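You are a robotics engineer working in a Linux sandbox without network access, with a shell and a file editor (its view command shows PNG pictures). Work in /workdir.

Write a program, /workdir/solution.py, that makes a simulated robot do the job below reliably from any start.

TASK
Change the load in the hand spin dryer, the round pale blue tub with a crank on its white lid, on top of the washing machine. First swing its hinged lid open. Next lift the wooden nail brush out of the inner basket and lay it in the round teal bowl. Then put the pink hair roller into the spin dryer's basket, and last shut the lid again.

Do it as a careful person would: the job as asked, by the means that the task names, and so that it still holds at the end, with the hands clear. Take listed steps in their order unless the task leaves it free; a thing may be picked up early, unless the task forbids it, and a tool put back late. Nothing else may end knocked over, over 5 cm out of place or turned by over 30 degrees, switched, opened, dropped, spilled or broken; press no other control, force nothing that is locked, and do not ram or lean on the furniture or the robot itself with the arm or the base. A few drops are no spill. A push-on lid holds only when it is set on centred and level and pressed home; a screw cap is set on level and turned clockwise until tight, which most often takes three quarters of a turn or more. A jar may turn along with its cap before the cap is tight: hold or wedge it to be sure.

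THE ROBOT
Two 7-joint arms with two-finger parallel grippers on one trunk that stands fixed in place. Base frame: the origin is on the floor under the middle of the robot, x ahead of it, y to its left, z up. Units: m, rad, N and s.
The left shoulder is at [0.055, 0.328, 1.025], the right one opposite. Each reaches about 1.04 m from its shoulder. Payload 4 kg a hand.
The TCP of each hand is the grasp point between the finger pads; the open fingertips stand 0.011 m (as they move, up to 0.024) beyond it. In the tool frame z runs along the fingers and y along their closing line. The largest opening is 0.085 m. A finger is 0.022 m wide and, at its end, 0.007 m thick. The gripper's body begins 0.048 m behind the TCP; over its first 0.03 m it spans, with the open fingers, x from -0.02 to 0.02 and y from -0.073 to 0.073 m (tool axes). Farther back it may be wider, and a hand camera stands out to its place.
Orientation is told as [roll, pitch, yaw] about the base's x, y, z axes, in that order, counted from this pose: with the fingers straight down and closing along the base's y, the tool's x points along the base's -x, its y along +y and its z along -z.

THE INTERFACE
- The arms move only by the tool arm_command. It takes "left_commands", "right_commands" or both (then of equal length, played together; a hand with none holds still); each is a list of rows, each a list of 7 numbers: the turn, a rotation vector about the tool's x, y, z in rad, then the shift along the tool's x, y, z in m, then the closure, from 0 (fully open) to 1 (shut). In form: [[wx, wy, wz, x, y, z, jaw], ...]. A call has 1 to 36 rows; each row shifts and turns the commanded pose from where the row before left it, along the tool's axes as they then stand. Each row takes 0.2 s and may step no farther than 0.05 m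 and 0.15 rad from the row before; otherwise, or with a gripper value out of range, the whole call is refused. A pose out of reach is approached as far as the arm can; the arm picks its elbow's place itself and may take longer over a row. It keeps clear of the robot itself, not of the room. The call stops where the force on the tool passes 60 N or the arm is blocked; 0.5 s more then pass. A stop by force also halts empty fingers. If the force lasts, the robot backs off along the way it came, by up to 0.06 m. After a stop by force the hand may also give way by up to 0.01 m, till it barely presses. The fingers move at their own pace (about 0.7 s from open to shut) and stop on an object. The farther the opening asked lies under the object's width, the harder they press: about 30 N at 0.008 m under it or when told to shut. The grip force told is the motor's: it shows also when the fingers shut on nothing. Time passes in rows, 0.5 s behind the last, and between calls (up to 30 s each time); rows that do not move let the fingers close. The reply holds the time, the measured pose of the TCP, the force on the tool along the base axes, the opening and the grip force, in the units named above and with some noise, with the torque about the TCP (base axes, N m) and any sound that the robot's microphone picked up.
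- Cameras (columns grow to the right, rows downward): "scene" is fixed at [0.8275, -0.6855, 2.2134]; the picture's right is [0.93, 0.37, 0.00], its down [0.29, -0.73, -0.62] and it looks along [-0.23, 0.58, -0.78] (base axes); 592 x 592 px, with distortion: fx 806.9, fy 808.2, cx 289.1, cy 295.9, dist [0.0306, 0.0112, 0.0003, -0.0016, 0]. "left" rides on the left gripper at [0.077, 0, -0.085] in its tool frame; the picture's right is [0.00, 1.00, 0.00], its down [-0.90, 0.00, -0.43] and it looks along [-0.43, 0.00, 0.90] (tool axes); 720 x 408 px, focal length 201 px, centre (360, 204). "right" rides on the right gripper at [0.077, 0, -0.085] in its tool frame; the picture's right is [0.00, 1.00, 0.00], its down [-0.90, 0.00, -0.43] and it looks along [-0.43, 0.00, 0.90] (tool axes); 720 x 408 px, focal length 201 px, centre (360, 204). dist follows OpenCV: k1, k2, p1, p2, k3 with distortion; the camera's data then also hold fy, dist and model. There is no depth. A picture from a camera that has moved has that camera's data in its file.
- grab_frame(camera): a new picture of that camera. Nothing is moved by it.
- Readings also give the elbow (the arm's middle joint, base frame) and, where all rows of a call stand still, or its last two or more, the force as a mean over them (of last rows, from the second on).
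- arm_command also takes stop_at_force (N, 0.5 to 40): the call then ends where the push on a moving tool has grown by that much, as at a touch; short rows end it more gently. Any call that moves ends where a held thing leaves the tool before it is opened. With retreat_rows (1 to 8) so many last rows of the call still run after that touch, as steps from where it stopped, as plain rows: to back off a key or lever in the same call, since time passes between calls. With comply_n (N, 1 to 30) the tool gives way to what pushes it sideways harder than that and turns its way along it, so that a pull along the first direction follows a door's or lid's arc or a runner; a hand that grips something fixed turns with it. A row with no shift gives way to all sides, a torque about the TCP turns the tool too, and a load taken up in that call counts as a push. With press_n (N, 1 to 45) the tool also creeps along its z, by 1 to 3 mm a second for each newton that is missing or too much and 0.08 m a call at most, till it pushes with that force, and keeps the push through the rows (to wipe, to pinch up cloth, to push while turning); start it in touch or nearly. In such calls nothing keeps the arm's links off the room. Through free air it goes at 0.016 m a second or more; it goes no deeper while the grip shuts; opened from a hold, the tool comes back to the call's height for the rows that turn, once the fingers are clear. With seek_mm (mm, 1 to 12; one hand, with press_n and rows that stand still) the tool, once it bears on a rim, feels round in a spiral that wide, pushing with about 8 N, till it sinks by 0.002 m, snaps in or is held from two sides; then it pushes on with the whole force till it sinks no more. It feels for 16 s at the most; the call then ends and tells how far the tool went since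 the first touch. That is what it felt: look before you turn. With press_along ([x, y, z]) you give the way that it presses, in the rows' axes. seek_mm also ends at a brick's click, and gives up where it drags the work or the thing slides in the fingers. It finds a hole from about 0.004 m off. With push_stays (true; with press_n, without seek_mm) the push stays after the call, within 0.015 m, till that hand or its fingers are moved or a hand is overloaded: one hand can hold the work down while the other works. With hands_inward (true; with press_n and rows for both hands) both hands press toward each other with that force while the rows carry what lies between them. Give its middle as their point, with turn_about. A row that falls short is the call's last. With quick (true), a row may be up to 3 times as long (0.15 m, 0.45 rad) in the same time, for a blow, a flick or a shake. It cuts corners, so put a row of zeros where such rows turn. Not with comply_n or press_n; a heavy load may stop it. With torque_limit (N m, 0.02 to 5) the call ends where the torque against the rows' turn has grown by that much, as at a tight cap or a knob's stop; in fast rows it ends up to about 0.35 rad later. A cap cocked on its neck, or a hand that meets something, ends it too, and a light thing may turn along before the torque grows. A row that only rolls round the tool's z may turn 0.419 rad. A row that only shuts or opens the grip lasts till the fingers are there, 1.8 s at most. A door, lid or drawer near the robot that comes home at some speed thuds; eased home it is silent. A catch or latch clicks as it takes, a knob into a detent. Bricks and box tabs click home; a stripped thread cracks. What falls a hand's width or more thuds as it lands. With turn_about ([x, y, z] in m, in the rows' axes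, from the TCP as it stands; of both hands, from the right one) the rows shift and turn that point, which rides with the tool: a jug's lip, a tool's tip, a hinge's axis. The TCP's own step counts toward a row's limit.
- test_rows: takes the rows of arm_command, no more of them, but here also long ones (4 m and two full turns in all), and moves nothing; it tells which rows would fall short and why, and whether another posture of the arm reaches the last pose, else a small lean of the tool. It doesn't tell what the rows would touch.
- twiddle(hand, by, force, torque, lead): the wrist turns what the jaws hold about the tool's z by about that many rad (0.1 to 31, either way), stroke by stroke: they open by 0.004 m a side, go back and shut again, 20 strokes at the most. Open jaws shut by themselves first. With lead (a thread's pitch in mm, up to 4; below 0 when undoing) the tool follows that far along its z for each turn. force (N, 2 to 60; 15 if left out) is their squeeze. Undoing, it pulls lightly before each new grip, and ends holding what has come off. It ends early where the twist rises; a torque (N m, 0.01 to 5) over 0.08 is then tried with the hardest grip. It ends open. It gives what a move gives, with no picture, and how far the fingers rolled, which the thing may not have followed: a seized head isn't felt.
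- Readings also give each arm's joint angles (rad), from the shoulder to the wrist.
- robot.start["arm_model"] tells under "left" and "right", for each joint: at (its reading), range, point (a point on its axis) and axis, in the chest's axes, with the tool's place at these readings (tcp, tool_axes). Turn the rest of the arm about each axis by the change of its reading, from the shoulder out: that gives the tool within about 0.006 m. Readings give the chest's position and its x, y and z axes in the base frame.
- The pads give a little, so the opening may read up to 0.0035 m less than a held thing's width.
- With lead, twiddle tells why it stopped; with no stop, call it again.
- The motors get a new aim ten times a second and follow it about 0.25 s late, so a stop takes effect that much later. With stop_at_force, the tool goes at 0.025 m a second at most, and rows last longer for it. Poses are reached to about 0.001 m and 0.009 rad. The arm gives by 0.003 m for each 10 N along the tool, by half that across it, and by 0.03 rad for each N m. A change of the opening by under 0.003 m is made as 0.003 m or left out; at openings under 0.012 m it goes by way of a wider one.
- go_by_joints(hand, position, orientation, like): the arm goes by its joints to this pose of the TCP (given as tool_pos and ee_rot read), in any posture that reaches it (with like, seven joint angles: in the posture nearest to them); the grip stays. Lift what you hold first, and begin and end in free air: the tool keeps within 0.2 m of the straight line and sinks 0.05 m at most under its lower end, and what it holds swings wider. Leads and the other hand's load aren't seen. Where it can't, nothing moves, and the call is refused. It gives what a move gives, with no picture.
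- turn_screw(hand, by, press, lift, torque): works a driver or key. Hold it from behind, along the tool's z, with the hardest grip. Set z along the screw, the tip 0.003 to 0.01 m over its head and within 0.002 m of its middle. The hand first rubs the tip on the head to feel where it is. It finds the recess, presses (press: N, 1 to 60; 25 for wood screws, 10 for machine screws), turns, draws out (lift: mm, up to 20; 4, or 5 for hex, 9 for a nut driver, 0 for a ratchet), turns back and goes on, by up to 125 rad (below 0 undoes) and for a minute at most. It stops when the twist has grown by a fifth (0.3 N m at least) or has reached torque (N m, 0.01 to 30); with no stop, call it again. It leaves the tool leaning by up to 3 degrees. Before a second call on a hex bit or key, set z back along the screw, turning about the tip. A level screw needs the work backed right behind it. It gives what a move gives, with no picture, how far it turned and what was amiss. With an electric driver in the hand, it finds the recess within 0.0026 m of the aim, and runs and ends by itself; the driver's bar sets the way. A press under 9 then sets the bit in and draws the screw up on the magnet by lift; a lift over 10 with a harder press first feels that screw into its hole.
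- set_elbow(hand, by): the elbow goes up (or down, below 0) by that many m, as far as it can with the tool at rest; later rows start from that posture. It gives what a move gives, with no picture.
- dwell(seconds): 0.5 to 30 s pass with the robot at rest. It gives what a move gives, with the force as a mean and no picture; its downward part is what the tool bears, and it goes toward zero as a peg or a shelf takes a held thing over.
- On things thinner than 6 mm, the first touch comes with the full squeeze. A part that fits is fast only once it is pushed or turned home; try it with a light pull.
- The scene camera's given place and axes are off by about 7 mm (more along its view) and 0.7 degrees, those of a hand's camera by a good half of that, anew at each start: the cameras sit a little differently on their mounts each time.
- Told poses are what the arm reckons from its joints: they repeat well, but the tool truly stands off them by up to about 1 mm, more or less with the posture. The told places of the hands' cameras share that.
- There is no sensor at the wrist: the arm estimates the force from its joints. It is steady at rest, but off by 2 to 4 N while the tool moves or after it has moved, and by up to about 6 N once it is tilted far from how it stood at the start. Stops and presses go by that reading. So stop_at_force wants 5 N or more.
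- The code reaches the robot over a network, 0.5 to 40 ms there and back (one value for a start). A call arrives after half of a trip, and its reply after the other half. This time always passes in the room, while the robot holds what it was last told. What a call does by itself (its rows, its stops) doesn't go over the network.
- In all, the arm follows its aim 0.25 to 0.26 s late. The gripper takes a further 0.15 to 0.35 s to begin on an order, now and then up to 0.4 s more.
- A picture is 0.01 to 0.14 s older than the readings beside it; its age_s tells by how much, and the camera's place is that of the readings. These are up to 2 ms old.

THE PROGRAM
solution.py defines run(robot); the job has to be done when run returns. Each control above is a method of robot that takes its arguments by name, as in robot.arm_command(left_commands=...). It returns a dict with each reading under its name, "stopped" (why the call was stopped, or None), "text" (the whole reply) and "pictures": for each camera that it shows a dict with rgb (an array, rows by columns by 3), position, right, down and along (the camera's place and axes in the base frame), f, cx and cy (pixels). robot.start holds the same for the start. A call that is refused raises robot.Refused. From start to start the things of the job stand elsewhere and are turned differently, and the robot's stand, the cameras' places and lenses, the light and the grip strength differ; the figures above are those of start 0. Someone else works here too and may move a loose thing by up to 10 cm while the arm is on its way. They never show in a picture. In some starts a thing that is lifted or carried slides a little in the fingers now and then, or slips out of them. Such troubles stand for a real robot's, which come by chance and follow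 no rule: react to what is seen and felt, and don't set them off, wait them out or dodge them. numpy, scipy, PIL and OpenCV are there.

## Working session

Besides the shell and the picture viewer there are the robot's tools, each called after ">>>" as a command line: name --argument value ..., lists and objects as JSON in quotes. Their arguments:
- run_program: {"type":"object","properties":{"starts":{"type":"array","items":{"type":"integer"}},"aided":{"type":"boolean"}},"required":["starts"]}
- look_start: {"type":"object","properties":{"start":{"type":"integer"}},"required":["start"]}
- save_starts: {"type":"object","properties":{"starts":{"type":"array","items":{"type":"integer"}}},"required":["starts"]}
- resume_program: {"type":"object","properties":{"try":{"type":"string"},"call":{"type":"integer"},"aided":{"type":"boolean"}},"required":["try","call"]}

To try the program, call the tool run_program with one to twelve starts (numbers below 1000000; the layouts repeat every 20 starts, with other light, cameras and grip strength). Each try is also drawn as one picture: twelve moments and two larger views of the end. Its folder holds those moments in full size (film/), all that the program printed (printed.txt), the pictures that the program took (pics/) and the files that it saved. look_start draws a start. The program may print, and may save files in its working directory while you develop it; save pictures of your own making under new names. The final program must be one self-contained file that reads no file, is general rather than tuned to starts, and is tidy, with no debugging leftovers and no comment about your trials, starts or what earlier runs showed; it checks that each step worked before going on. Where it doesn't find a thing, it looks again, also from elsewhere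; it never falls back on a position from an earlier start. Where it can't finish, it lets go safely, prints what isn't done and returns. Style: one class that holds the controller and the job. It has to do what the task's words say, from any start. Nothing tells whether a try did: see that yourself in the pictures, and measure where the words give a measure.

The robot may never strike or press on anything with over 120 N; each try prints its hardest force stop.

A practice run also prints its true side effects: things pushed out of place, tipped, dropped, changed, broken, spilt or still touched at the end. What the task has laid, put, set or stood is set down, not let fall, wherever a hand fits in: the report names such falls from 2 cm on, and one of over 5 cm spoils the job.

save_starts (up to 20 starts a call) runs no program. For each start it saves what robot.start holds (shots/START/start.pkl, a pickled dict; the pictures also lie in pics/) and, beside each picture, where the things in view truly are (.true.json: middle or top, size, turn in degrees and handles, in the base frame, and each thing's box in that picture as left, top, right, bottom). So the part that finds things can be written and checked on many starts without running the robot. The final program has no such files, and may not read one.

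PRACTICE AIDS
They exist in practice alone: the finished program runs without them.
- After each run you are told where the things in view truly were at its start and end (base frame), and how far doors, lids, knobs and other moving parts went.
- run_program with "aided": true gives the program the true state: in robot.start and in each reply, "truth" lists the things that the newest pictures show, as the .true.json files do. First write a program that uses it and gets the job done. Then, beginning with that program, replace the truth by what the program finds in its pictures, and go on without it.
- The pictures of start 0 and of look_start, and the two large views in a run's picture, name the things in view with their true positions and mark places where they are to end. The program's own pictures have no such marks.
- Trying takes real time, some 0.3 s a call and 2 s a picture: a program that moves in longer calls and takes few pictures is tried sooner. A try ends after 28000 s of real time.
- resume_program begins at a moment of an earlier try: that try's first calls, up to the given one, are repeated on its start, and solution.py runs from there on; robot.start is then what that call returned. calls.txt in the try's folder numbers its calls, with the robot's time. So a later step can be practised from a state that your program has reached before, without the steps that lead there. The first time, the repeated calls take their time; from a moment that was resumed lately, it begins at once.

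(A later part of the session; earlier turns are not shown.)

View /workdir/dev/m.png

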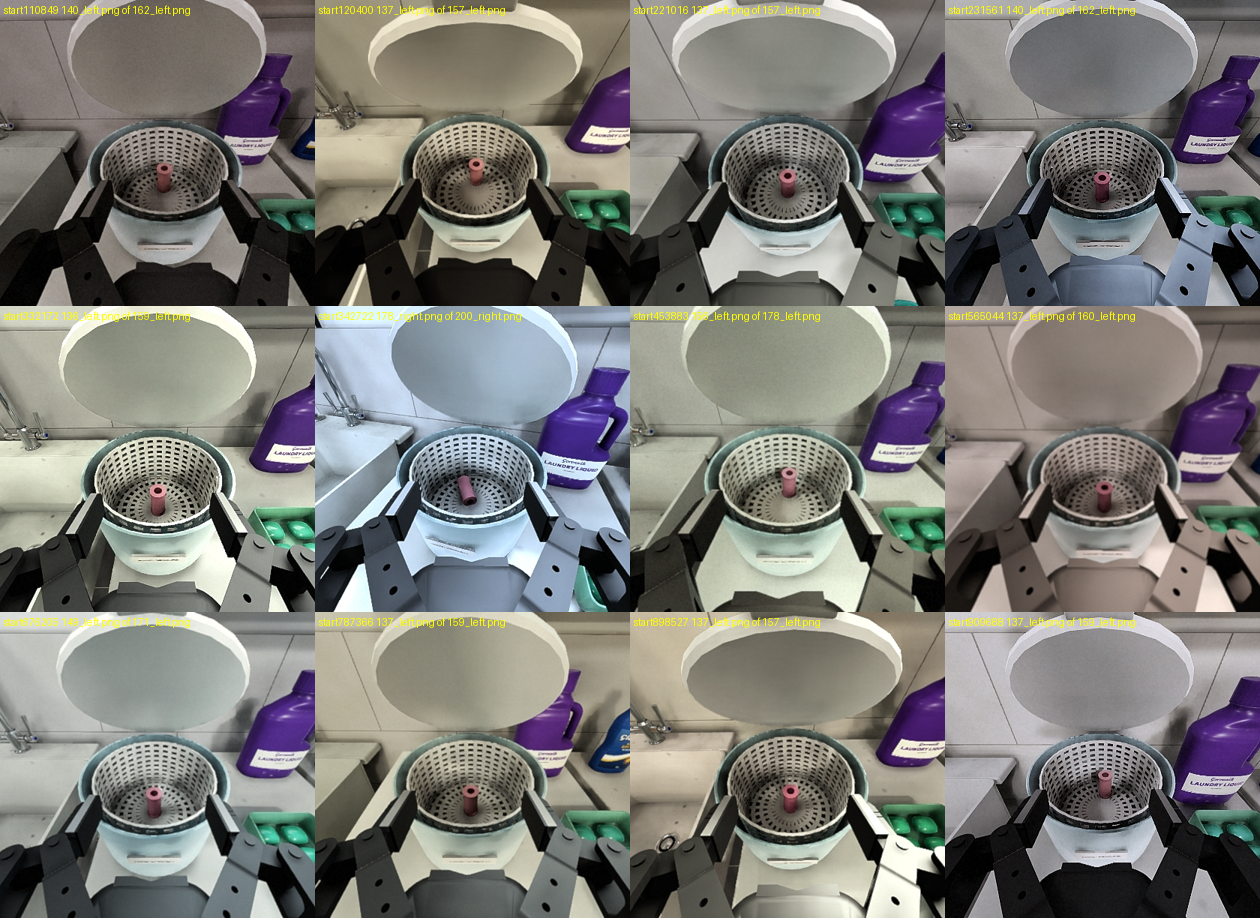

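View /workdir/runs/043_start342722/film.png

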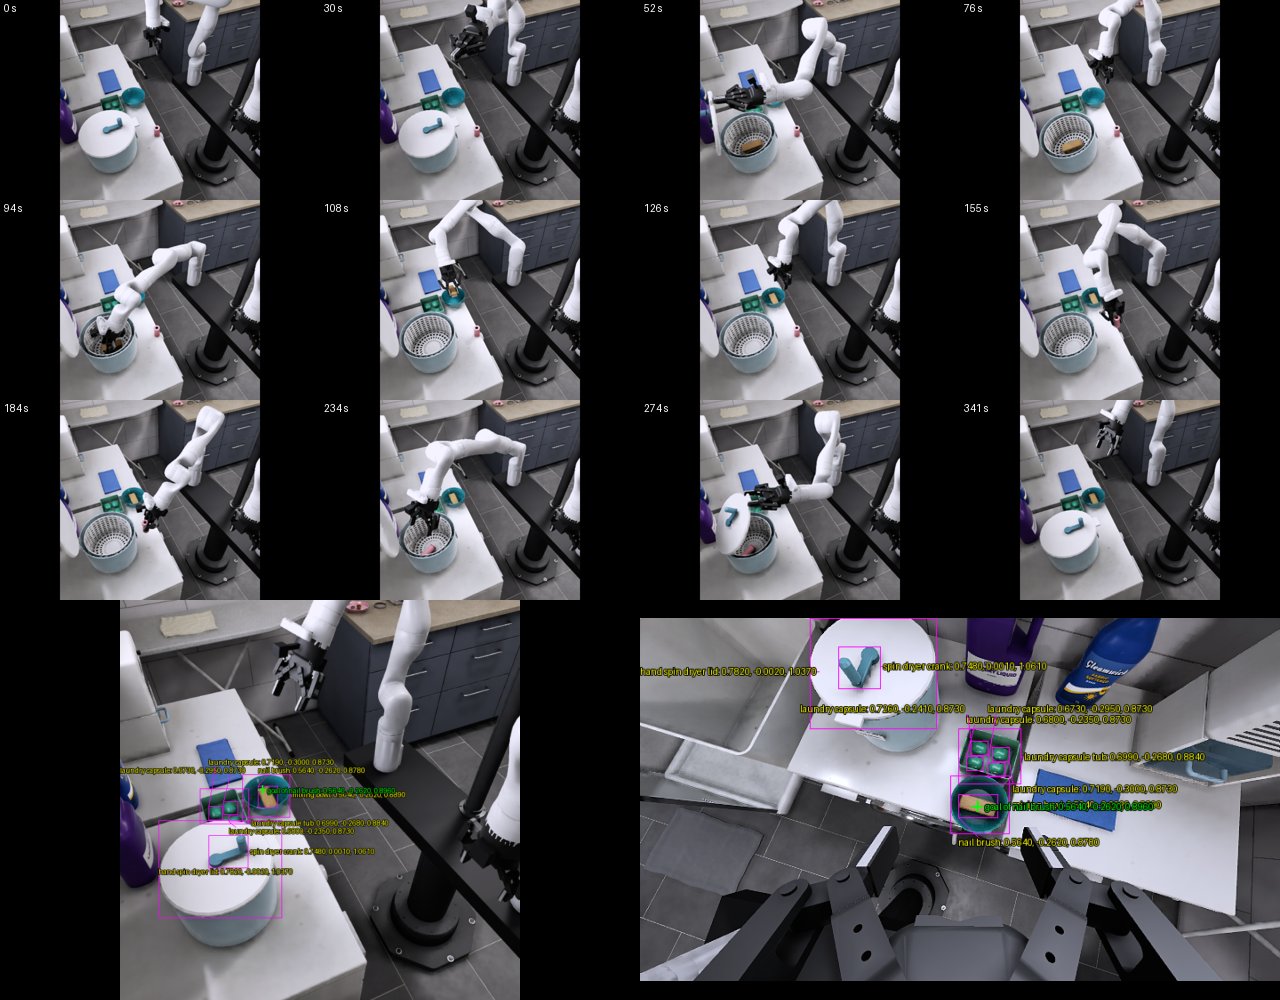

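>>> run_program --starts '[140210,251331,362453,473574,584695,695717,706838,817959,928076,139196]'

```text
start 140210: the program ran to its end; ended at 260 s after 134 calls; force stops 0; side effects: none; picture: runs/044_start140210/film.png
truly, at the start (base frame, m): hand spin dryer lid middle [0.822, 0.208, 1.035], turned to -0.0 degrees (shut 0.0, open 100.0); mixing bowl middle [0.614, -0.061, 0.887], turned -3.0 degrees; hair roller middle [0.63, 0.107, 0.889], turned 116.0 degrees; tumble dryer water tank middle [0.591, -0.374, 0.775], slid to 0.0 (shut 0.0, open 0.2); face cloth middle [0.689, -0.428, 0.862], its own corners [[0.628, -0.536, 0.86], [0.632, -0.535, 0.866], [0.646, -0.316, 0.865], [0.641, -0.316, 0.86]], 53% lying open; tumble dryer program dial middle [0.499, -0.553, 0.783], turned to -0.0 degrees (shut 0.0, open 315.0); spin dryer crank middle [0.787, 0.21, 1.059], turned to 0.0 degrees (shut 0.0, open 360.0)
truly, at the end (base frame, m): hand spin dryer lid middle [0.817, 0.207, 1.035], turned to -0.0 degrees (shut 0.0, open 100.0); nail brush middle [0.614, -0.06, 0.876], turned -35.0 degrees; mixing bowl middle [0.614, -0.061, 0.887], turned -3.0 degrees; spin dryer crank middle [0.782, 0.21, 1.059], turned to -0.0 degrees (shut 0.0, open 360.0); tumble dryer water tank middle [0.591, -0.374, 0.775], slid to 0.0 (shut 0.0, open 0.2); face cloth middle [0.689, -0.428, 0.862], its own corners [[0.628, -0.536, 0.86], [0.632, -0.535, 0.866], [0.646, -0.316, 0.865], [0.641, -0.316, 0.86]], 53% lying open; tumble dryer program dial middle [0.499, -0.553, 0.783], turned to -0.0 degrees (shut 0.0, open 315.0)
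truly, parts that move: hand spin dryer lid turns from 0 (shut) to 100 (open) degrees: -0 at the start, -0 to 94.1 on the way, -0 at the end; tumble dryer water tank slides from 0 (shut) to 200 (open) mm: 0 at the start, 0 to 0 on the way, 0 at the end; tumble dryer program dial turns from 0 (shut) to 315 (open) degrees: -0 at the start, -0 to -0 on the way, -0 at the end; spin dryer crank turns from 0 (shut) to 360 (open) degrees: 0 at the start, 0 to 0 on the way, -0 at the end; washing machine program dial turns from 0 (shut) to 315 (open) degrees: -0 at the start, -0 to -0 on the way, -0 at the end; washing machine soap drawer slides from 0 (shut) to 200 (open) mm: 0 at the start, 0 to 0 on the way, 0 at the end; spin dryer basket turns from 0 (shut) to 360 (open) degrees: -0 at the start, -0 to 2.2 on the way, 2.2 at the end; spin dryer basket turns from 0 (shut) to 360 (open) degrees: -0 at the start, -0 to 1.9 on the way, 1.9 at the end
Done: open the lid.
Done: lay the nail brush in the bowl.
Done: put the hair roller into the basket.
Done: shut the lid.

start 251331: the program ran to its end; ended at 259 s after 134 calls; force stops 0; side effects: none; picture: runs/044_start251331/film.png
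truly, at the start (base frame, m): hand spin dryer lid middle [0.744, 0.125, 1.036], turned to -0.0 degrees (shut 0.0, open 100.0); mixing bowl middle [0.558, -0.16, 0.888], turned 1.0 degrees; hair roller middle [0.574, 0.067, 0.89], turned -15.0 degrees; tumble dryer water tank middle [0.557, -0.384, 0.777], slid to 0.0 (shut 0.0, open 0.2); face cloth middle [0.659, -0.43, 0.864], its own corners [[0.607, -0.542, 0.861], [0.611, -0.542, 0.868], [0.607, -0.322, 0.867], [0.603, -0.322, 0.861]], 53% lying open; spin dryer crank middle [0.709, 0.124, 1.061], turned to 0.0 degrees (shut 0.0, open 360.0); washing machine soap drawer middle [0.57, 0.244, 0.778], slid to 0.0 (shut 0.0, open 0.2); laundry capsule middle [0.671, -0.177, 0.872], turned -89.0 degrees; tumble dryer program dial middle [0.479, -0.569, 0.785], turned to -0.0 degrees (shut 0.0, open 315.0); laundry capsule middle [0.669, -0.117, 0.872], turned -89.0 degrees
truly, at the end (base frame, m): hand spin dryer lid middle [0.737, 0.124, 1.036], turned to -0.0 degrees (shut 0.0, open 100.0); nail brush middle [0.555, -0.159, 0.878], turned -44.0 degrees; mixing bowl middle [0.558, -0.16, 0.888], turned 1.0 degrees; spin dryer crank middle [0.702, 0.123, 1.061], turned to 0.0 degrees (shut 0.0, open 360.0); tumble dryer water tank middle [0.557, -0.384, 0.777], slid to 0.0 (shut 0.0, open 0.2); face cloth middle [0.659, -0.43, 0.864], its own corners [[0.607, -0.542, 0.861], [0.611, -0.542, 0.868], [0.607, -0.322, 0.867], [0.603, -0.322, 0.861]], 53% lying open; hand spin dryer middle [0.737, 0.124, 0.943], turned -89.0 degrees; laundry capsule middle [0.671, -0.177, 0.872], turned -89.0 degrees; tumble dryer program dial middle [0.479, -0.569, 0.785], turned to -0.0 degrees (shut 0.0, open 315.0); laundry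 capsule middle [0.669, -0.117, 0.872], turned -89.0 degrees
truly, parts that move: hand spin dryer lid turns from 0 (shut) to 100 (open) degrees: -0 at the start, -0 to 93.9 on the way, -0 at the end; tumble dryer water tank slides from 0 (shut) to 200 (open) mm: 0 at the start, 0 to 0 on the way, 0 at the end; spin dryer crank turns from 0 (shut) to 360 (open) degrees: 0 at the start, 0 to 0 on the way, 0 at the end; washing machine soap drawer slides from 0 (shut) to 200 (open) mm: 0 at the start, 0 to 0 on the way, 0 at the end; tumble dryer program dial turns from 0 (shut) to 315 (open) degrees: -0 at the start, -0 to -0 on the way, -0 at the end; washing machine program dial turns from 0 (shut) to 315 (open) degrees: -0 at the start, -0 to -0 on the way, -0 at the end; washing machine power button slides from 0 (shut) to 2 (open) mm: -0 at the start, -0 to -0 on the way, -0 at the end; spin dryer basket turns from 0 (shut) to 360 (open) degrees: -0 at the start, -0 to -0 on the way, -0 at the end
Done: open the lid.
Done: lay the nail brush in the bowl.
Done: put the hair roller into the basket.
Done: shut the lid.

start 362453: the program ran to its end; ended at 307 s after 168 calls; force stops 0; side effects: none; picture: runs/044_start362453/film.png
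truly, at the start (base frame, m): hand spin dryer lid middle [0.863, 0.091, 1.021], turned to -0.0 degrees (shut 0.0, open 100.0); mixing bowl middle [0.637, -0.106, 0.873], turned 173.0 degrees; hair roller middle [0.533, -0.099, 0.875], turned -17.0 degrees; face cloth middle [0.623, -0.467, 0.848], its own corners [[0.556, -0.572, 0.846], [0.561, -0.572, 0.852], [0.585, -0.354, 0.851], [0.581, -0.353, 0.846]], 53% lying open; tumble dryer water tank middle [0.527, -0.409, 0.761], slid to 0.0 (shut 0.0, open 0.2); tumble dryer program dial middle [0.427, -0.583, 0.769], turned to -0.0 degrees (shut 0.0, open 315.0)
truly, at the end (base frame, m): hand spin dryer lid middle [0.858, 0.089, 1.021], turned to -0.0 degrees (shut 0.0, open 100.0); nail brush middle [0.633, -0.108, 0.862], turned -34.0 degrees; mixing bowl middle [0.637, -0.106, 0.873], turned 173.0 degrees; face cloth middle [0.623, -0.467, 0.848], its own corners [[0.556, -0.572, 0.846], [0.561, -0.572, 0.852], [0.585, -0.354, 0.851], [0.581, -0.353, 0.846]], 53% lying open; tumble dryer water tank middle [0.527, -0.409, 0.761], slid to 0.0 (shut 0.0, open 0.2); spin dryer crank middle [0.824, 0.093, 1.045], turned to 0.0 degrees (shut 0.0, open 360.0); tumble dryer program dial middle [0.427, -0.583, 0.769], turned to -0.0 degrees (shut 0.0, open 315.0)
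truly, parts that move: hand spin dryer lid turns from 0 (shut) to 100 (open) degrees: -0 at the start, -0 to 94 on the way, -0 at the end; tumble dryer water tank slides from 0 (shut) to 200 (open) mm: 0 at the start, 0 to 0 on the way, 0 at the end; tumble dryer program dial turns from 0 (shut) to 315 (open) degrees: -0 at the start, -0 to -0 on the way, -0 at the end; spin dryer crank turns from 0 (shut) to 360 (open) degrees: 0 at the start, 0 to 0 on the way, 0 at the end; washing machine program dial turns from 0 (shut) to 315 (open) degrees: -0 at the start, -0 to -0 on the way, -0 at the end; washing machine soap drawer slides from 0 (shut) to 200 (open) mm: 0 at the start, 0 to 0 on the way, 0 at the end; spin dryer basket turns from 0 (shut) to 360 (open) degrees: -0 at the start, -0 to 0.4 on the way, 0.4 at the end; spin dryer basket turns from 0 (shut) to 360 (open) degrees: -0 at the start, -0 to 0.5 on the way, 0.5 at the end
Done: open the lid.
Trying again: the nail brush slipped out of the fingers.
Trying again: the nail brush seems to have moved.
Done: lay the nail brush in the bowl.
Done: put the hair roller into the basket.
Done: shut the lid.

start 473574: the program ran to its end; ended at 247 s after 130 calls; force stops 0; side effects: none; picture: runs/044_start473574/film.png
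truly, at the start (base frame, m): hand spin dryer lid middle [0.768, 0.239, 1.024], turned to -0.0 degrees (shut 0.0, open 100.0); mixing bowl middle [0.588, -0.049, 0.876], turned 2.0 degrees; hair roller middle [0.597, 0.147, 0.878], turned 44.0 degrees; spin dryer crank middle [0.734, 0.238, 1.049], turned to 0.0 degrees (shut 0.0, open 360.0); tumble dryer water tank middle [0.596, -0.395, 0.765], slid to 0.0 (shut 0.0, open 0.2); washing machine soap drawer middle [0.598, 0.233, 0.766], slid to 0.0 (shut 0.0, open 0.2); face cloth middle [0.699, -0.439, 0.852], its own corners [[0.648, -0.553, 0.849], [0.653, -0.552, 0.856], [0.645, -0.332, 0.855], [0.641, -0.333, 0.849]], 53% lying open
truly, at the end (base frame, m): hand spin dryer lid middle [0.765, 0.238, 1.024], turned to -0.0 degrees (shut 0.0, open 100.0); nail brush middle [0.588, -0.048, 0.866], turned -37.0 degrees; mixing bowl middle [0.588, -0.049, 0.876], turned 3.0 degrees; spin dryer crank middle [0.73, 0.238, 1.049], turned to -0.0 degrees (shut 0.0, open 360.0); hand spin dryer middle [0.765, 0.238, 0.931], turned -90.0 degrees; tumble dryer water tank middle [0.596, -0.395, 0.765], slid to 0.0 (shut 0.0, open 0.2); face cloth middle [0.699, -0.439, 0.852], its own corners [[0.648, -0.553, 0.849], [0.653, -0.552, 0.856], [0.645, -0.332, 0.855], [0.641, -0.333, 0.849]], 53% lying open
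truly, parts that move: hand spin dryer lid turns from 0 (shut) to 100 (open) degrees: -0 at the start, -0 to 94.8 on the way, -0 at the end; spin dryer crank turns from 0 (shut) to 360 (open) degrees: 0 at the start, 0 to 0 on the way, -0 at the end; tumble dryer water tank slides from 0 (shut) to 200 (open) mm: 0 at the start, 0 to 0 on the way, 0 at the end; washing machine soap drawer slides from 0 (shut) to 200 (open) mm: 0 at the start, 0 to 0 on the way, 0 at the end; washing machine program dial turns from 0 (shut) to 315 (open) degrees: -0 at the start, -0 to -0 on the way, -0 at the end; spin dryer basket turns from 0 (shut) to 360 (open) degrees: -0 at the start, -0 to 1.1 on the way, 1.1 at the end; spin dryer basket turns from 0 (shut) to 360 (open) degrees: -0 at the start, -0 to 0.6 on the way, 0.4 at the end; washing machine power button slides from 0 (shut) to 2 (open) mm: -0 at the start, -0 to -0 on the way, -0 at the end
Done: open the lid.
Done: lay the nail brush in the bowl.
Done: put the hair roller into the basket.
Done: shut the lid.

start 584695: the program ran to its end; ended at 272 s after 136 calls; force stops 0; side effects: none; picture: runs/044_start584695/film.png
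truly, at the start (base frame, m): hand spin dryer lid middle [0.798, 0.312, 1.03], turned to -0.0 degrees (shut 0.0, open 100.0); mixing bowl middle [0.623, 0.021, 0.882], turned 3.0 degrees; hair roller middle [0.57, 0.301, 0.884], turned -145.0 degrees; spin dryer crank middle [0.764, 0.31, 1.055], turned to 0.0 degrees (shut 0.0, open 360.0); tumble dryer program dial middle [0.564, -0.495, 0.779], turned to -0.0 degrees (shut 0.0, open 315.0); washing machine soap drawer middle [0.627, 0.32, 0.772], slid to 0.0 (shut 0.0, open 0.2); washing machine program dial middle [0.546, 0.135, 0.779], turned to -0.0 degrees (shut 0.0, open 315.0); tumble dryer water tank middle [0.636, -0.307, 0.771], slid to 0.0 (shut 0.0, open 0.2)
truly, at the end (base frame, m): hand spin dryer lid middle [0.795, 0.31, 1.03], turned to -0.0 degrees (shut 0.0, open 100.0); nail brush middle [0.62, 0.023, 0.872], turned -28.0 degrees; mixing bowl middle [0.623, 0.021, 0.882], turned 3.0 degrees; spin dryer crank middle [0.76, 0.308, 1.055], turned to 0.0 degrees (shut 0.0, open 360.0); tumble dryer program dial middle [0.564, -0.495, 0.779], turned to -0.0 degrees (shut 0.0, open 315.0); tumble dryer water tank middle [0.636, -0.307, 0.771], slid to 0.0 (shut 0.0, open 0.2)
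truly, parts that move: hand spin dryer lid turns from 0 (shut) to 100 (open) degrees: -0 at the start, -0 to 94.2 on the way, -0 at the end; spin dryer crank turns from 0 (shut) to 360 (open) degrees: 0 at the start, 0 to 0 on the way, 0 at the end; tumble dryer program dial turns from 0 (shut) to 315 (open) degrees: -0 at the start, -0 to -0 on the way, -0 at the end; washing machine soap drawer slides from 0 (shut) to 200 (open) mm: 0 at the start, 0 to 0 on the way, 0 at the end; washing machine program dial turns from 0 (shut) to 315 (open) degrees: -0 at the start, -0 to -0 on the way, -0 at the end; tumble dryer water tank slides from 0 (shut) to 200 (open) mm: 0 at the start, 0 to 0 on the way, 0 at the end; spin dryer basket turns from 0 (shut) to 360 (open) degrees: -0 at the start, -0.6 to -0 on the way, -0.5 at the end; spin dryer basket turns from 0 (shut) to 360 (open) degrees: -0 at the start, -0.6 to -0 on the way, -0.6 at the end
Done: open the lid.
Done: lay the nail brush in the bowl.
Done: put the hair roller into the basket.
Done: shut the lid.

start 695717: the program ran to its end; ended at 263 s after 132 calls; force stops 0; side effects: none; picture: runs/044_start695717/film.png
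truly, at the start (base frame, m): hand spin dryer lid middle [0.76, 0.326, 1.028], turned to -0.0 degrees (shut 0.0, open 100.0); mixing bowl middle [0.588, -0.046, 0.88], turned -83.0 degrees; hair roller middle [0.562, 0.18, 0.882], turned -107.0 degrees; spin dryer crank middle [0.725, 0.324, 1.052], turned to 0.0 degrees (shut 0.0, open 360.0); tumble dryer program dial middle [0.532, -0.485, 0.776], turned to -0.0 degrees (shut 0.0, open 315.0); washing machine soap drawer middle [0.588, 0.331, 0.769], slid to 0.0 (shut 0.0, open 0.2); washing machine program dial middle [0.509, 0.145, 0.776], turned to -0.0 degrees (shut 0.0, open 315.0); tumble dryer water tank middle [0.602, -0.297, 0.768], slid to 0.0 (shut 0.0, open 0.2); face cloth middle [0.706, -0.338, 0.855], its own corners [[0.658, -0.453, 0.853], [0.662, -0.452, 0.859], [0.65, -0.233, 0.858], [0.645, -0.233, 0.853]], 53% lying open; hand spin dryer middle [0.76, 0.326, 0.935], turned -86.0 degrees
truly, at the end (base frame, m): hand spin dryer lid middle [0.753, 0.326, 1.028], turned to -0.0 degrees (shut 0.0, open 100.0); nail brush middle [0.585, -0.046, 0.869], turned -35.0 degrees; mixing bowl middle [0.588, -0.047, 0.88], turned -83.0 degrees; spin dryer crank middle [0.718, 0.324, 1.052], turned to 0.0 degrees (shut 0.0, open 360.0); tumble dryer program dial middle [0.532, -0.485, 0.776], turned to -0.0 degrees (shut 0.0, open 315.0); tumble dryer water tank middle [0.602, -0.297, 0.768], slid to 0.0 (shut 0.0, open 0.2); face cloth middle [0.706, -0.338, 0.855], its own corners [[0.658, -0.453, 0.853], [0.662, -0.452, 0.859], [0.65, -0.233, 0.858], [0.645, -0.233, 0.853]], 53% lying open; hand spin dryer middle [0.753, 0.326, 0.935], turned -87.0 degrees; laundry capsule middle [0.695, 0.081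, 0.864], turned -86.0 degrees
truly, parts that move: hand spin dryer lid turns from 0 (shut) to 100 (open) degrees: -0 at the start, -0 to 94.1 on the way, -0 at the end; spin dryer crank turns from 0 (shut) to 360 (open) degrees: 0 at the start, 0 to 0 on the way, 0 at the end; tumble dryer program dial turns from 0 (shut) to 315 (open) degrees: -0 at the start, -0 to -0 on the way, -0 at the end; washing machine soap drawer slides from 0 (shut) to 200 (open) mm: 0 at the start, 0 to 0 on the way, 0 at the end; washing machine program dial turns from 0 (shut) to 315 (open) degrees: -0 at the start, -0 to -0 on the way, -0 at the end; tumble dryer water tank slides from 0 (shut) to 200 (open) mm: 0 at the start, 0 to 0 on the way, 0 at the end; spin dryer basket turns from 0 (shut) to 360 (open) degrees: -0 at the start, -0 to 0.3 on the way, 0.3 at the end; spin dryer basket turns from 0 (shut) to 360 (open) degrees: -0 at the start, -0 to 0.1 on the way, 0.1 at the end
Done: open the lid.
Done: lay the nail brush in the bowl.
Done: put the hair roller into the basket.
Done: shut the lid.

start 706838: the program ran to its end; ended at 289 s after 147 calls; force stops 0; side effects: none; picture: runs/044_start706838/film.png
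truly, at the start (base frame, m): hand spin dryer lid middle [0.783, 0.164, 1.026], turned to -0.0 degrees (shut 0.0, open 100.0); mixing bowl middle [0.593, -0.118, 0.878], turned 1.0 degrees; hair roller middle [0.58, 0.137, 0.88], turned -91.0 degrees; spin dryer crank middle [0.748, 0.164, 1.05], turned to 0.0 degrees (shut 0.0, open 360.0); tumble dryer program dial middle [0.507, -0.517, 0.774], turned to -0.0 degrees (shut 0.0, open 315.0); tumble dryer water tank middle [0.588, -0.333, 0.766], slid to 0.0 (shut 0.0, open 0.2); face cloth middle [0.689, -0.381, 0.853], its own corners [[0.635, -0.492, 0.851], [0.639, -0.492, 0.857], [0.639, -0.272, 0.856], [0.635, -0.272, 0.851]], 53% lying open; washing machine soap drawer middle [0.611, 0.294, 0.767], slid to 0.0 (shut 0.0, open 0.2); washing machine program dial middle [0.521, 0.113, 0.774], turned to -0.0 degrees (shut 0.0, open 315.0)
truly, at the end (base frame, m): hand spin dryer lid middle [0.78, 0.165, 1.026], turned to -0.0 degrees (shut 0.0, open 100.0); nail brush middle [0.592, -0.117, 0.867], turned -39.0 degrees; mixing bowl middle [0.593, -0.118, 0.878], turned 1.0 degrees; spin dryer crank middle [0.746, 0.165, 1.05], turned to -0.0 degrees (shut 0.0, open 360.0); tumble dryer program dial middle [0.507, -0.517, 0.774], turned to -0.0 degrees (shut 0.0, open 315.0); tumble dryer water tank middle [0.588, -0.333, 0.766], slid to 0.0 (shut 0.0, open 0.2); face cloth middle [0.689, -0.381, 0.853], its own corners [[0.635, -0.492, 0.851], [0.639, -0.492, 0.857], [0.639, -0.272, 0.856], [0.635, -0.272, 0.851]], 53% lying open; hand spin dryer middle [0.781, 0.165, 0.933], turned -90.0 degrees
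truly, parts that move: hand spin dryer lid turns from 0 (shut) to 100 (open) degrees: -0 at the start, -0 to 94 on the way, -0 at the end; spin dryer crank turns from 0 (shut) to 360 (open) degrees: 0 at the start, 0 to 0 on the way, -0 at the end; tumble dryer program dial turns from 0 (shut) to 315 (open) degrees: -0 at the start, -0 to -0 on the way, -0 at the end; tumble dryer water tank slides from 0 (shut) to 200 (open) mm: 0 at the start, 0 to 0 on the way, 0 at the end; washing machine soap drawer slides from 0 (shut) to 200 (open) mm: 0 at the start, 0 to 0 on the way, 0 at the end; washing machine program dial turns from 0 (shut) to 315 (open) degrees: -0 at the start, -0 to -0 on the way, -0 at the end; spin dryer basket turns from 0 (shut) to 360 (open) degrees: -0 at the start, -2.1 to -0 on the way, -2 at the end; spin dryer basket turns from 0 (shut) to 360 (open) degrees: -0 at the start, -2.1 to -0 on the way, -2.1 at the end
Done: open the lid.
Trying again: the nail brush seems to have moved.
Done: lay the nail brush in the bowl.
Done: put the hair roller into the basket.
Done: shut the lid.

start 817959: the program ran to its end; ended at 259 s after 134 calls; force stops 0; side effects: none; picture: runs/044_start817959/film.png
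truly, at the start (base frame, m): hand spin dryer lid middle [0.767, 0.204, 1.032], turned to -0.0 degrees (shut 0.0, open 100.0); mixing bowl middle [0.581, -0.081, 0.885], turned 1.0 degrees; hair roller middle [0.554, 0.166, 0.886], turned 167.0 degrees; spin dryer crank middle [0.733, 0.203, 1.057], turned to 0.0 degrees (shut 0.0, open 360.0); tumble dryer water tank middle [0.582, -0.401, 0.773], slid to 0.0 (shut 0.0, open 0.2); face cloth middle [0.684, -0.447, 0.86], its own corners [[0.631, -0.56, 0.858], [0.635, -0.559, 0.864], [0.632, -0.339, 0.863], [0.628, -0.34, 0.857]], 53% lying open; washing machine soap drawer middle [0.596, 0.226, 0.774], slid to 0.0 (shut 0.0, open 0.2); tumble dryer program dial middle [0.504, -0.587, 0.781], turned to -0.0 degrees (shut 0.0, open 315.0)
truly, at the end (base frame, m): hand spin dryer lid middle [0.765, 0.205, 1.032], turned to -0.0 degrees (shut 0.0, open 100.0); nail brush middle [0.58, -0.08, 0.874], turned -38.0 degrees; mixing bowl middle [0.581, -0.081, 0.885], turned 1.0 degrees; spin dryer crank middle [0.731, 0.205, 1.057], turned to 0.0 degrees (shut 0.0, open 360.0); tumble dryer water tank middle [0.582, -0.401, 0.773], slid to 0.0 (shut 0.0, open 0.2); hand spin dryer middle [0.766, 0.205, 0.939], turned -89.0 degrees; face cloth middle [0.684, -0.447, 0.86], its own corners [[0.631, -0.56, 0.858], [0.635, -0.559, 0.864], [0.632, -0.339, 0.863], [0.628, -0.34, 0.857]], 53% lying open; tumble dryer program dial middle [0.504, -0.587, 0.781], turned to -0.0 degrees (shut 0.0, open 315.0)
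truly, parts that move: hand spin dryer lid turns from 0 (shut) to 100 (open) degrees: -0 at the start, -0 to 94 on the way, -0 at the end; spin dryer crank turns from 0 (shut) to 360 (open) degrees: 0 at the start, 0 to 0 on the way, 0 at the end; tumble dryer water tank slides from 0 (shut) to 200 (open) mm: 0 at the start, 0 to 0 on the way, 0 at the end; washing machine soap drawer slides from 0 (shut) to 200 (open) mm: 0 at the start, 0 to 0 on the way, 0 at the end; tumble dryer program dial turns from 0 (shut) to 315 (open) degrees: -0 at the start, -0 to -0 on the way, -0 at the end; washing machine program dial turns from 0 (shut) to 315 (open) degrees: -0 at the start, -0 to -0 on the way, -0 at the end; spin dryer basket turns from 0 (shut) to 360 (open) degrees: -0 at the start, -0 to -0 on the way, -0 at the end; spin dryer basket turns from 0 (shut) to 360 (open) degrees: -0 at the start, -0.1 to -0 on the way, -0.1 at the end
Done: open the lid.
Done: lay the nail brush in the bowl.
Done: put the hair roller into the basket.
Done: shut the lid.

start 928076: the program ran to its end; ended at 344 s after 177 calls; force stops 0; side effects: none; picture: runs/044_start928076/film.png
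truly, at the start (base frame, m): hand spin dryer lid middle [0.917, 0.104, 1.027], turned to -0.0 degrees (shut 0.0, open 100.0); mixing bowl middle [0.663, -0.038, 0.879], turned 62.0 degrees; hair roller middle [0.794, -0.049, 0.881], turned 3.0 degrees; tumble dryer water tank middle [0.582, -0.403, 0.767], slid to 0.0 (shut 0.0, open 0.2); washing machine start button middle [0.542, -0.213, 0.76], slid to -0.0 (shut 0.0, open 0.002); face cloth middle [0.679, -0.459, 0.855], its own corners [[0.615, -0.566, 0.852], [0.619, -0.566, 0.859], [0.638, -0.347, 0.858], [0.634, -0.347, 0.852]], 53% lying open; tumble dryer program dial middle [0.485, -0.58, 0.776], turned to -0.0 degrees (shut 0.0, open 315.0)
truly, at the end (base frame, m): hand spin dryer lid middle [0.916, 0.106, 1.027], turned to -0.0 degrees (shut 0.0, open 100.0); nail brush middle [0.659, -0.039, 0.868], turned 13.0 degrees; mixing bowl middle [0.663, -0.038, 0.879], turned 62.0 degrees; tumble dryer water tank middle [0.582, -0.403, 0.767], slid to 0.0 (shut 0.0, open 0.2); face cloth middle [0.679, -0.459, 0.855], its own corners [[0.615, -0.566, 0.852], [0.619, -0.566, 0.859], [0.638, -0.347, 0.858], [0.634, -0.347, 0.852]], 53% lying open; tumble dryer program dial middle [0.485, -0.58, 0.776], turned to -0.0 degrees (shut 0.0, open 315.0)
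truly, parts that move: hand spin dryer lid turns from 0 (shut) to 100 (open) degrees: -0 at the start, -0 to 93 on the way, -0 at the end; tumble dryer water tank slides from 0 (shut) to 200 (open) mm: 0 at the start, 0 to 0 on the way, 0 at the end; washing machine start button slides from 0 (shut) to 2 (open) mm: -0 at the start, -0 to -0 on the way, -0 at the end; tumble dryer program dial turns from 0 (shut) to 315 (open) degrees: -0 at the start, -0 to -0 on the way, -0 at the end; spin dryer crank turns from 0 (shut) to 360 (open) degrees: 0 at the start, 0 to 0 on the way, 0 at the end; washing machine program dial turns from 0 (shut) to 315 (open) degrees: -0 at the start, -0 to -0 on the way, -0 at the end; washing machine soap drawer slides from 0 (shut) to 200 (open) mm: 0 at the start, 0 to 0 on the way, 0 at the end; spin dryer basket turns from 0 (shut) to 360 (open) degrees: 0 at the start, -0.2 to 0.7 on the way, 0.6 at the end
Done: open the lid.
Done: lay the nail brush in the bowl.
Done: put the hair roller into the basket.
Done: shut the lid.

start 139196: the program ran to its end; ended at 253 s after 130 calls; force stops 0; side effects: none; picture: runs/044_start139196/film.png
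truly, at the start (base frame, m): hand spin dryer lid middle [0.575, 0.722, 1.029], turned to -0.0 degrees (shut 0.0, open 100.0); mixing bowl middle [0.496, 0.442, 0.881], turned 107.0 degrees; hair roller middle [0.596, 0.527, 0.883], turned 48.0 degrees; washing machine soap drawer middle [0.311, 0.621, 0.771], slid to 0.0 (shut 0.0, open 0.2); spin dryer crank middle [0.548, 0.699, 1.054], turned to 0.0 degrees (shut 0.0, open 360.0)
truly, at the end (base frame, m): hand spin dryer lid middle [0.572, 0.721, 1.029], turned to -0.0 degrees (shut 0.0, open 100.0); nail brush middle [0.494, 0.441, 0.871], turned 14.0 degrees; mixing bowl middle [0.496, 0.442, 0.881], turned 107.0 degrees; spin dryer crank middle [0.546, 0.699, 1.054], turned to -0.0 degrees (shut 0.0, open 360.0); lid middle [0.824, 0.58, 1.118], turned -49.0 degrees; hand spin dryer middle [0.572, 0.721, 0.936], turned -50.0 degrees; laundry capsule middle [0.669, 0.487, 0.865], turned -49.0 degrees; laundry capsule middle [0.704, 0.517, 0.865], turned -49.0 degrees; laundry capsule tub middle [0.706, 0.479, 0.876], turned -49.0 degrees; laundry capsule middle [0.708, 0.441, 0.865], turned -49.0 degrees
truly, parts that move: hand spin dryer lid turns from 0 (shut) to 100 (open) degrees: -0 at the start, -0 to 94.1 on the way, -0 at the end; washing machine soap drawer slides from 0 (shut) to 200 (open) mm: 0 at the start, 0 to 0 on the way, 0 at the end; spin dryer crank turns from 0 (shut) to 360 (open) degrees: 0 at the start, 0 to 0 on the way, -0 at the end; washing machine program dial turns from 0 (shut) to 315 (open) degrees: -0 at the start, -0 to -0 on the way, -0 at the end; washing machine power button slides from 0 (shut) to 2 (open) mm: -0 at the start, -0 to -0 on the way, -0 at the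 end; washing machine start button slides from 0 (shut) to 2 (open) mm: -0 at the start, -0 to -0 on the way, -0 at the end; spin dryer basket turns from 0 (shut) to 360 (open) degrees: -0 at the start, -1.3 to -0 on the way, -1.2 at the end; spin dryer basket turns from 0 (shut) to 360 (open) degrees: -0 at the start, -1.3 to -0 on the way, -1.3 at the end
Done: open the lid.
Done: lay the nail brush in the bowl.
Done: put the hair roller into the basket.
Done: shut the lid.
```

```bash
cd /workdir && python dev/chk.py 044; cmp solution.py dev/bak4/solution_final_043.py && echo same
```

```text
same
```

View /workdir/dev/m.png

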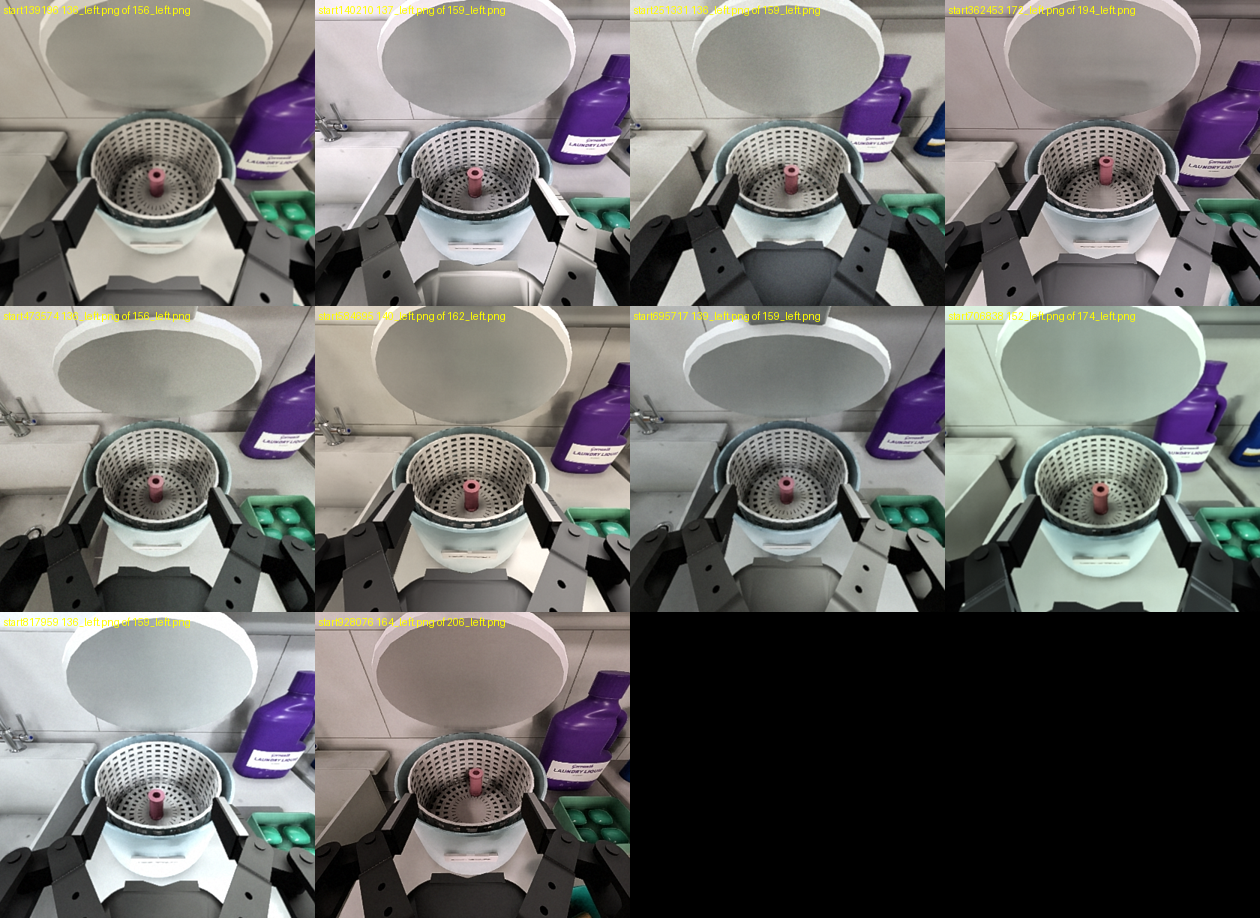

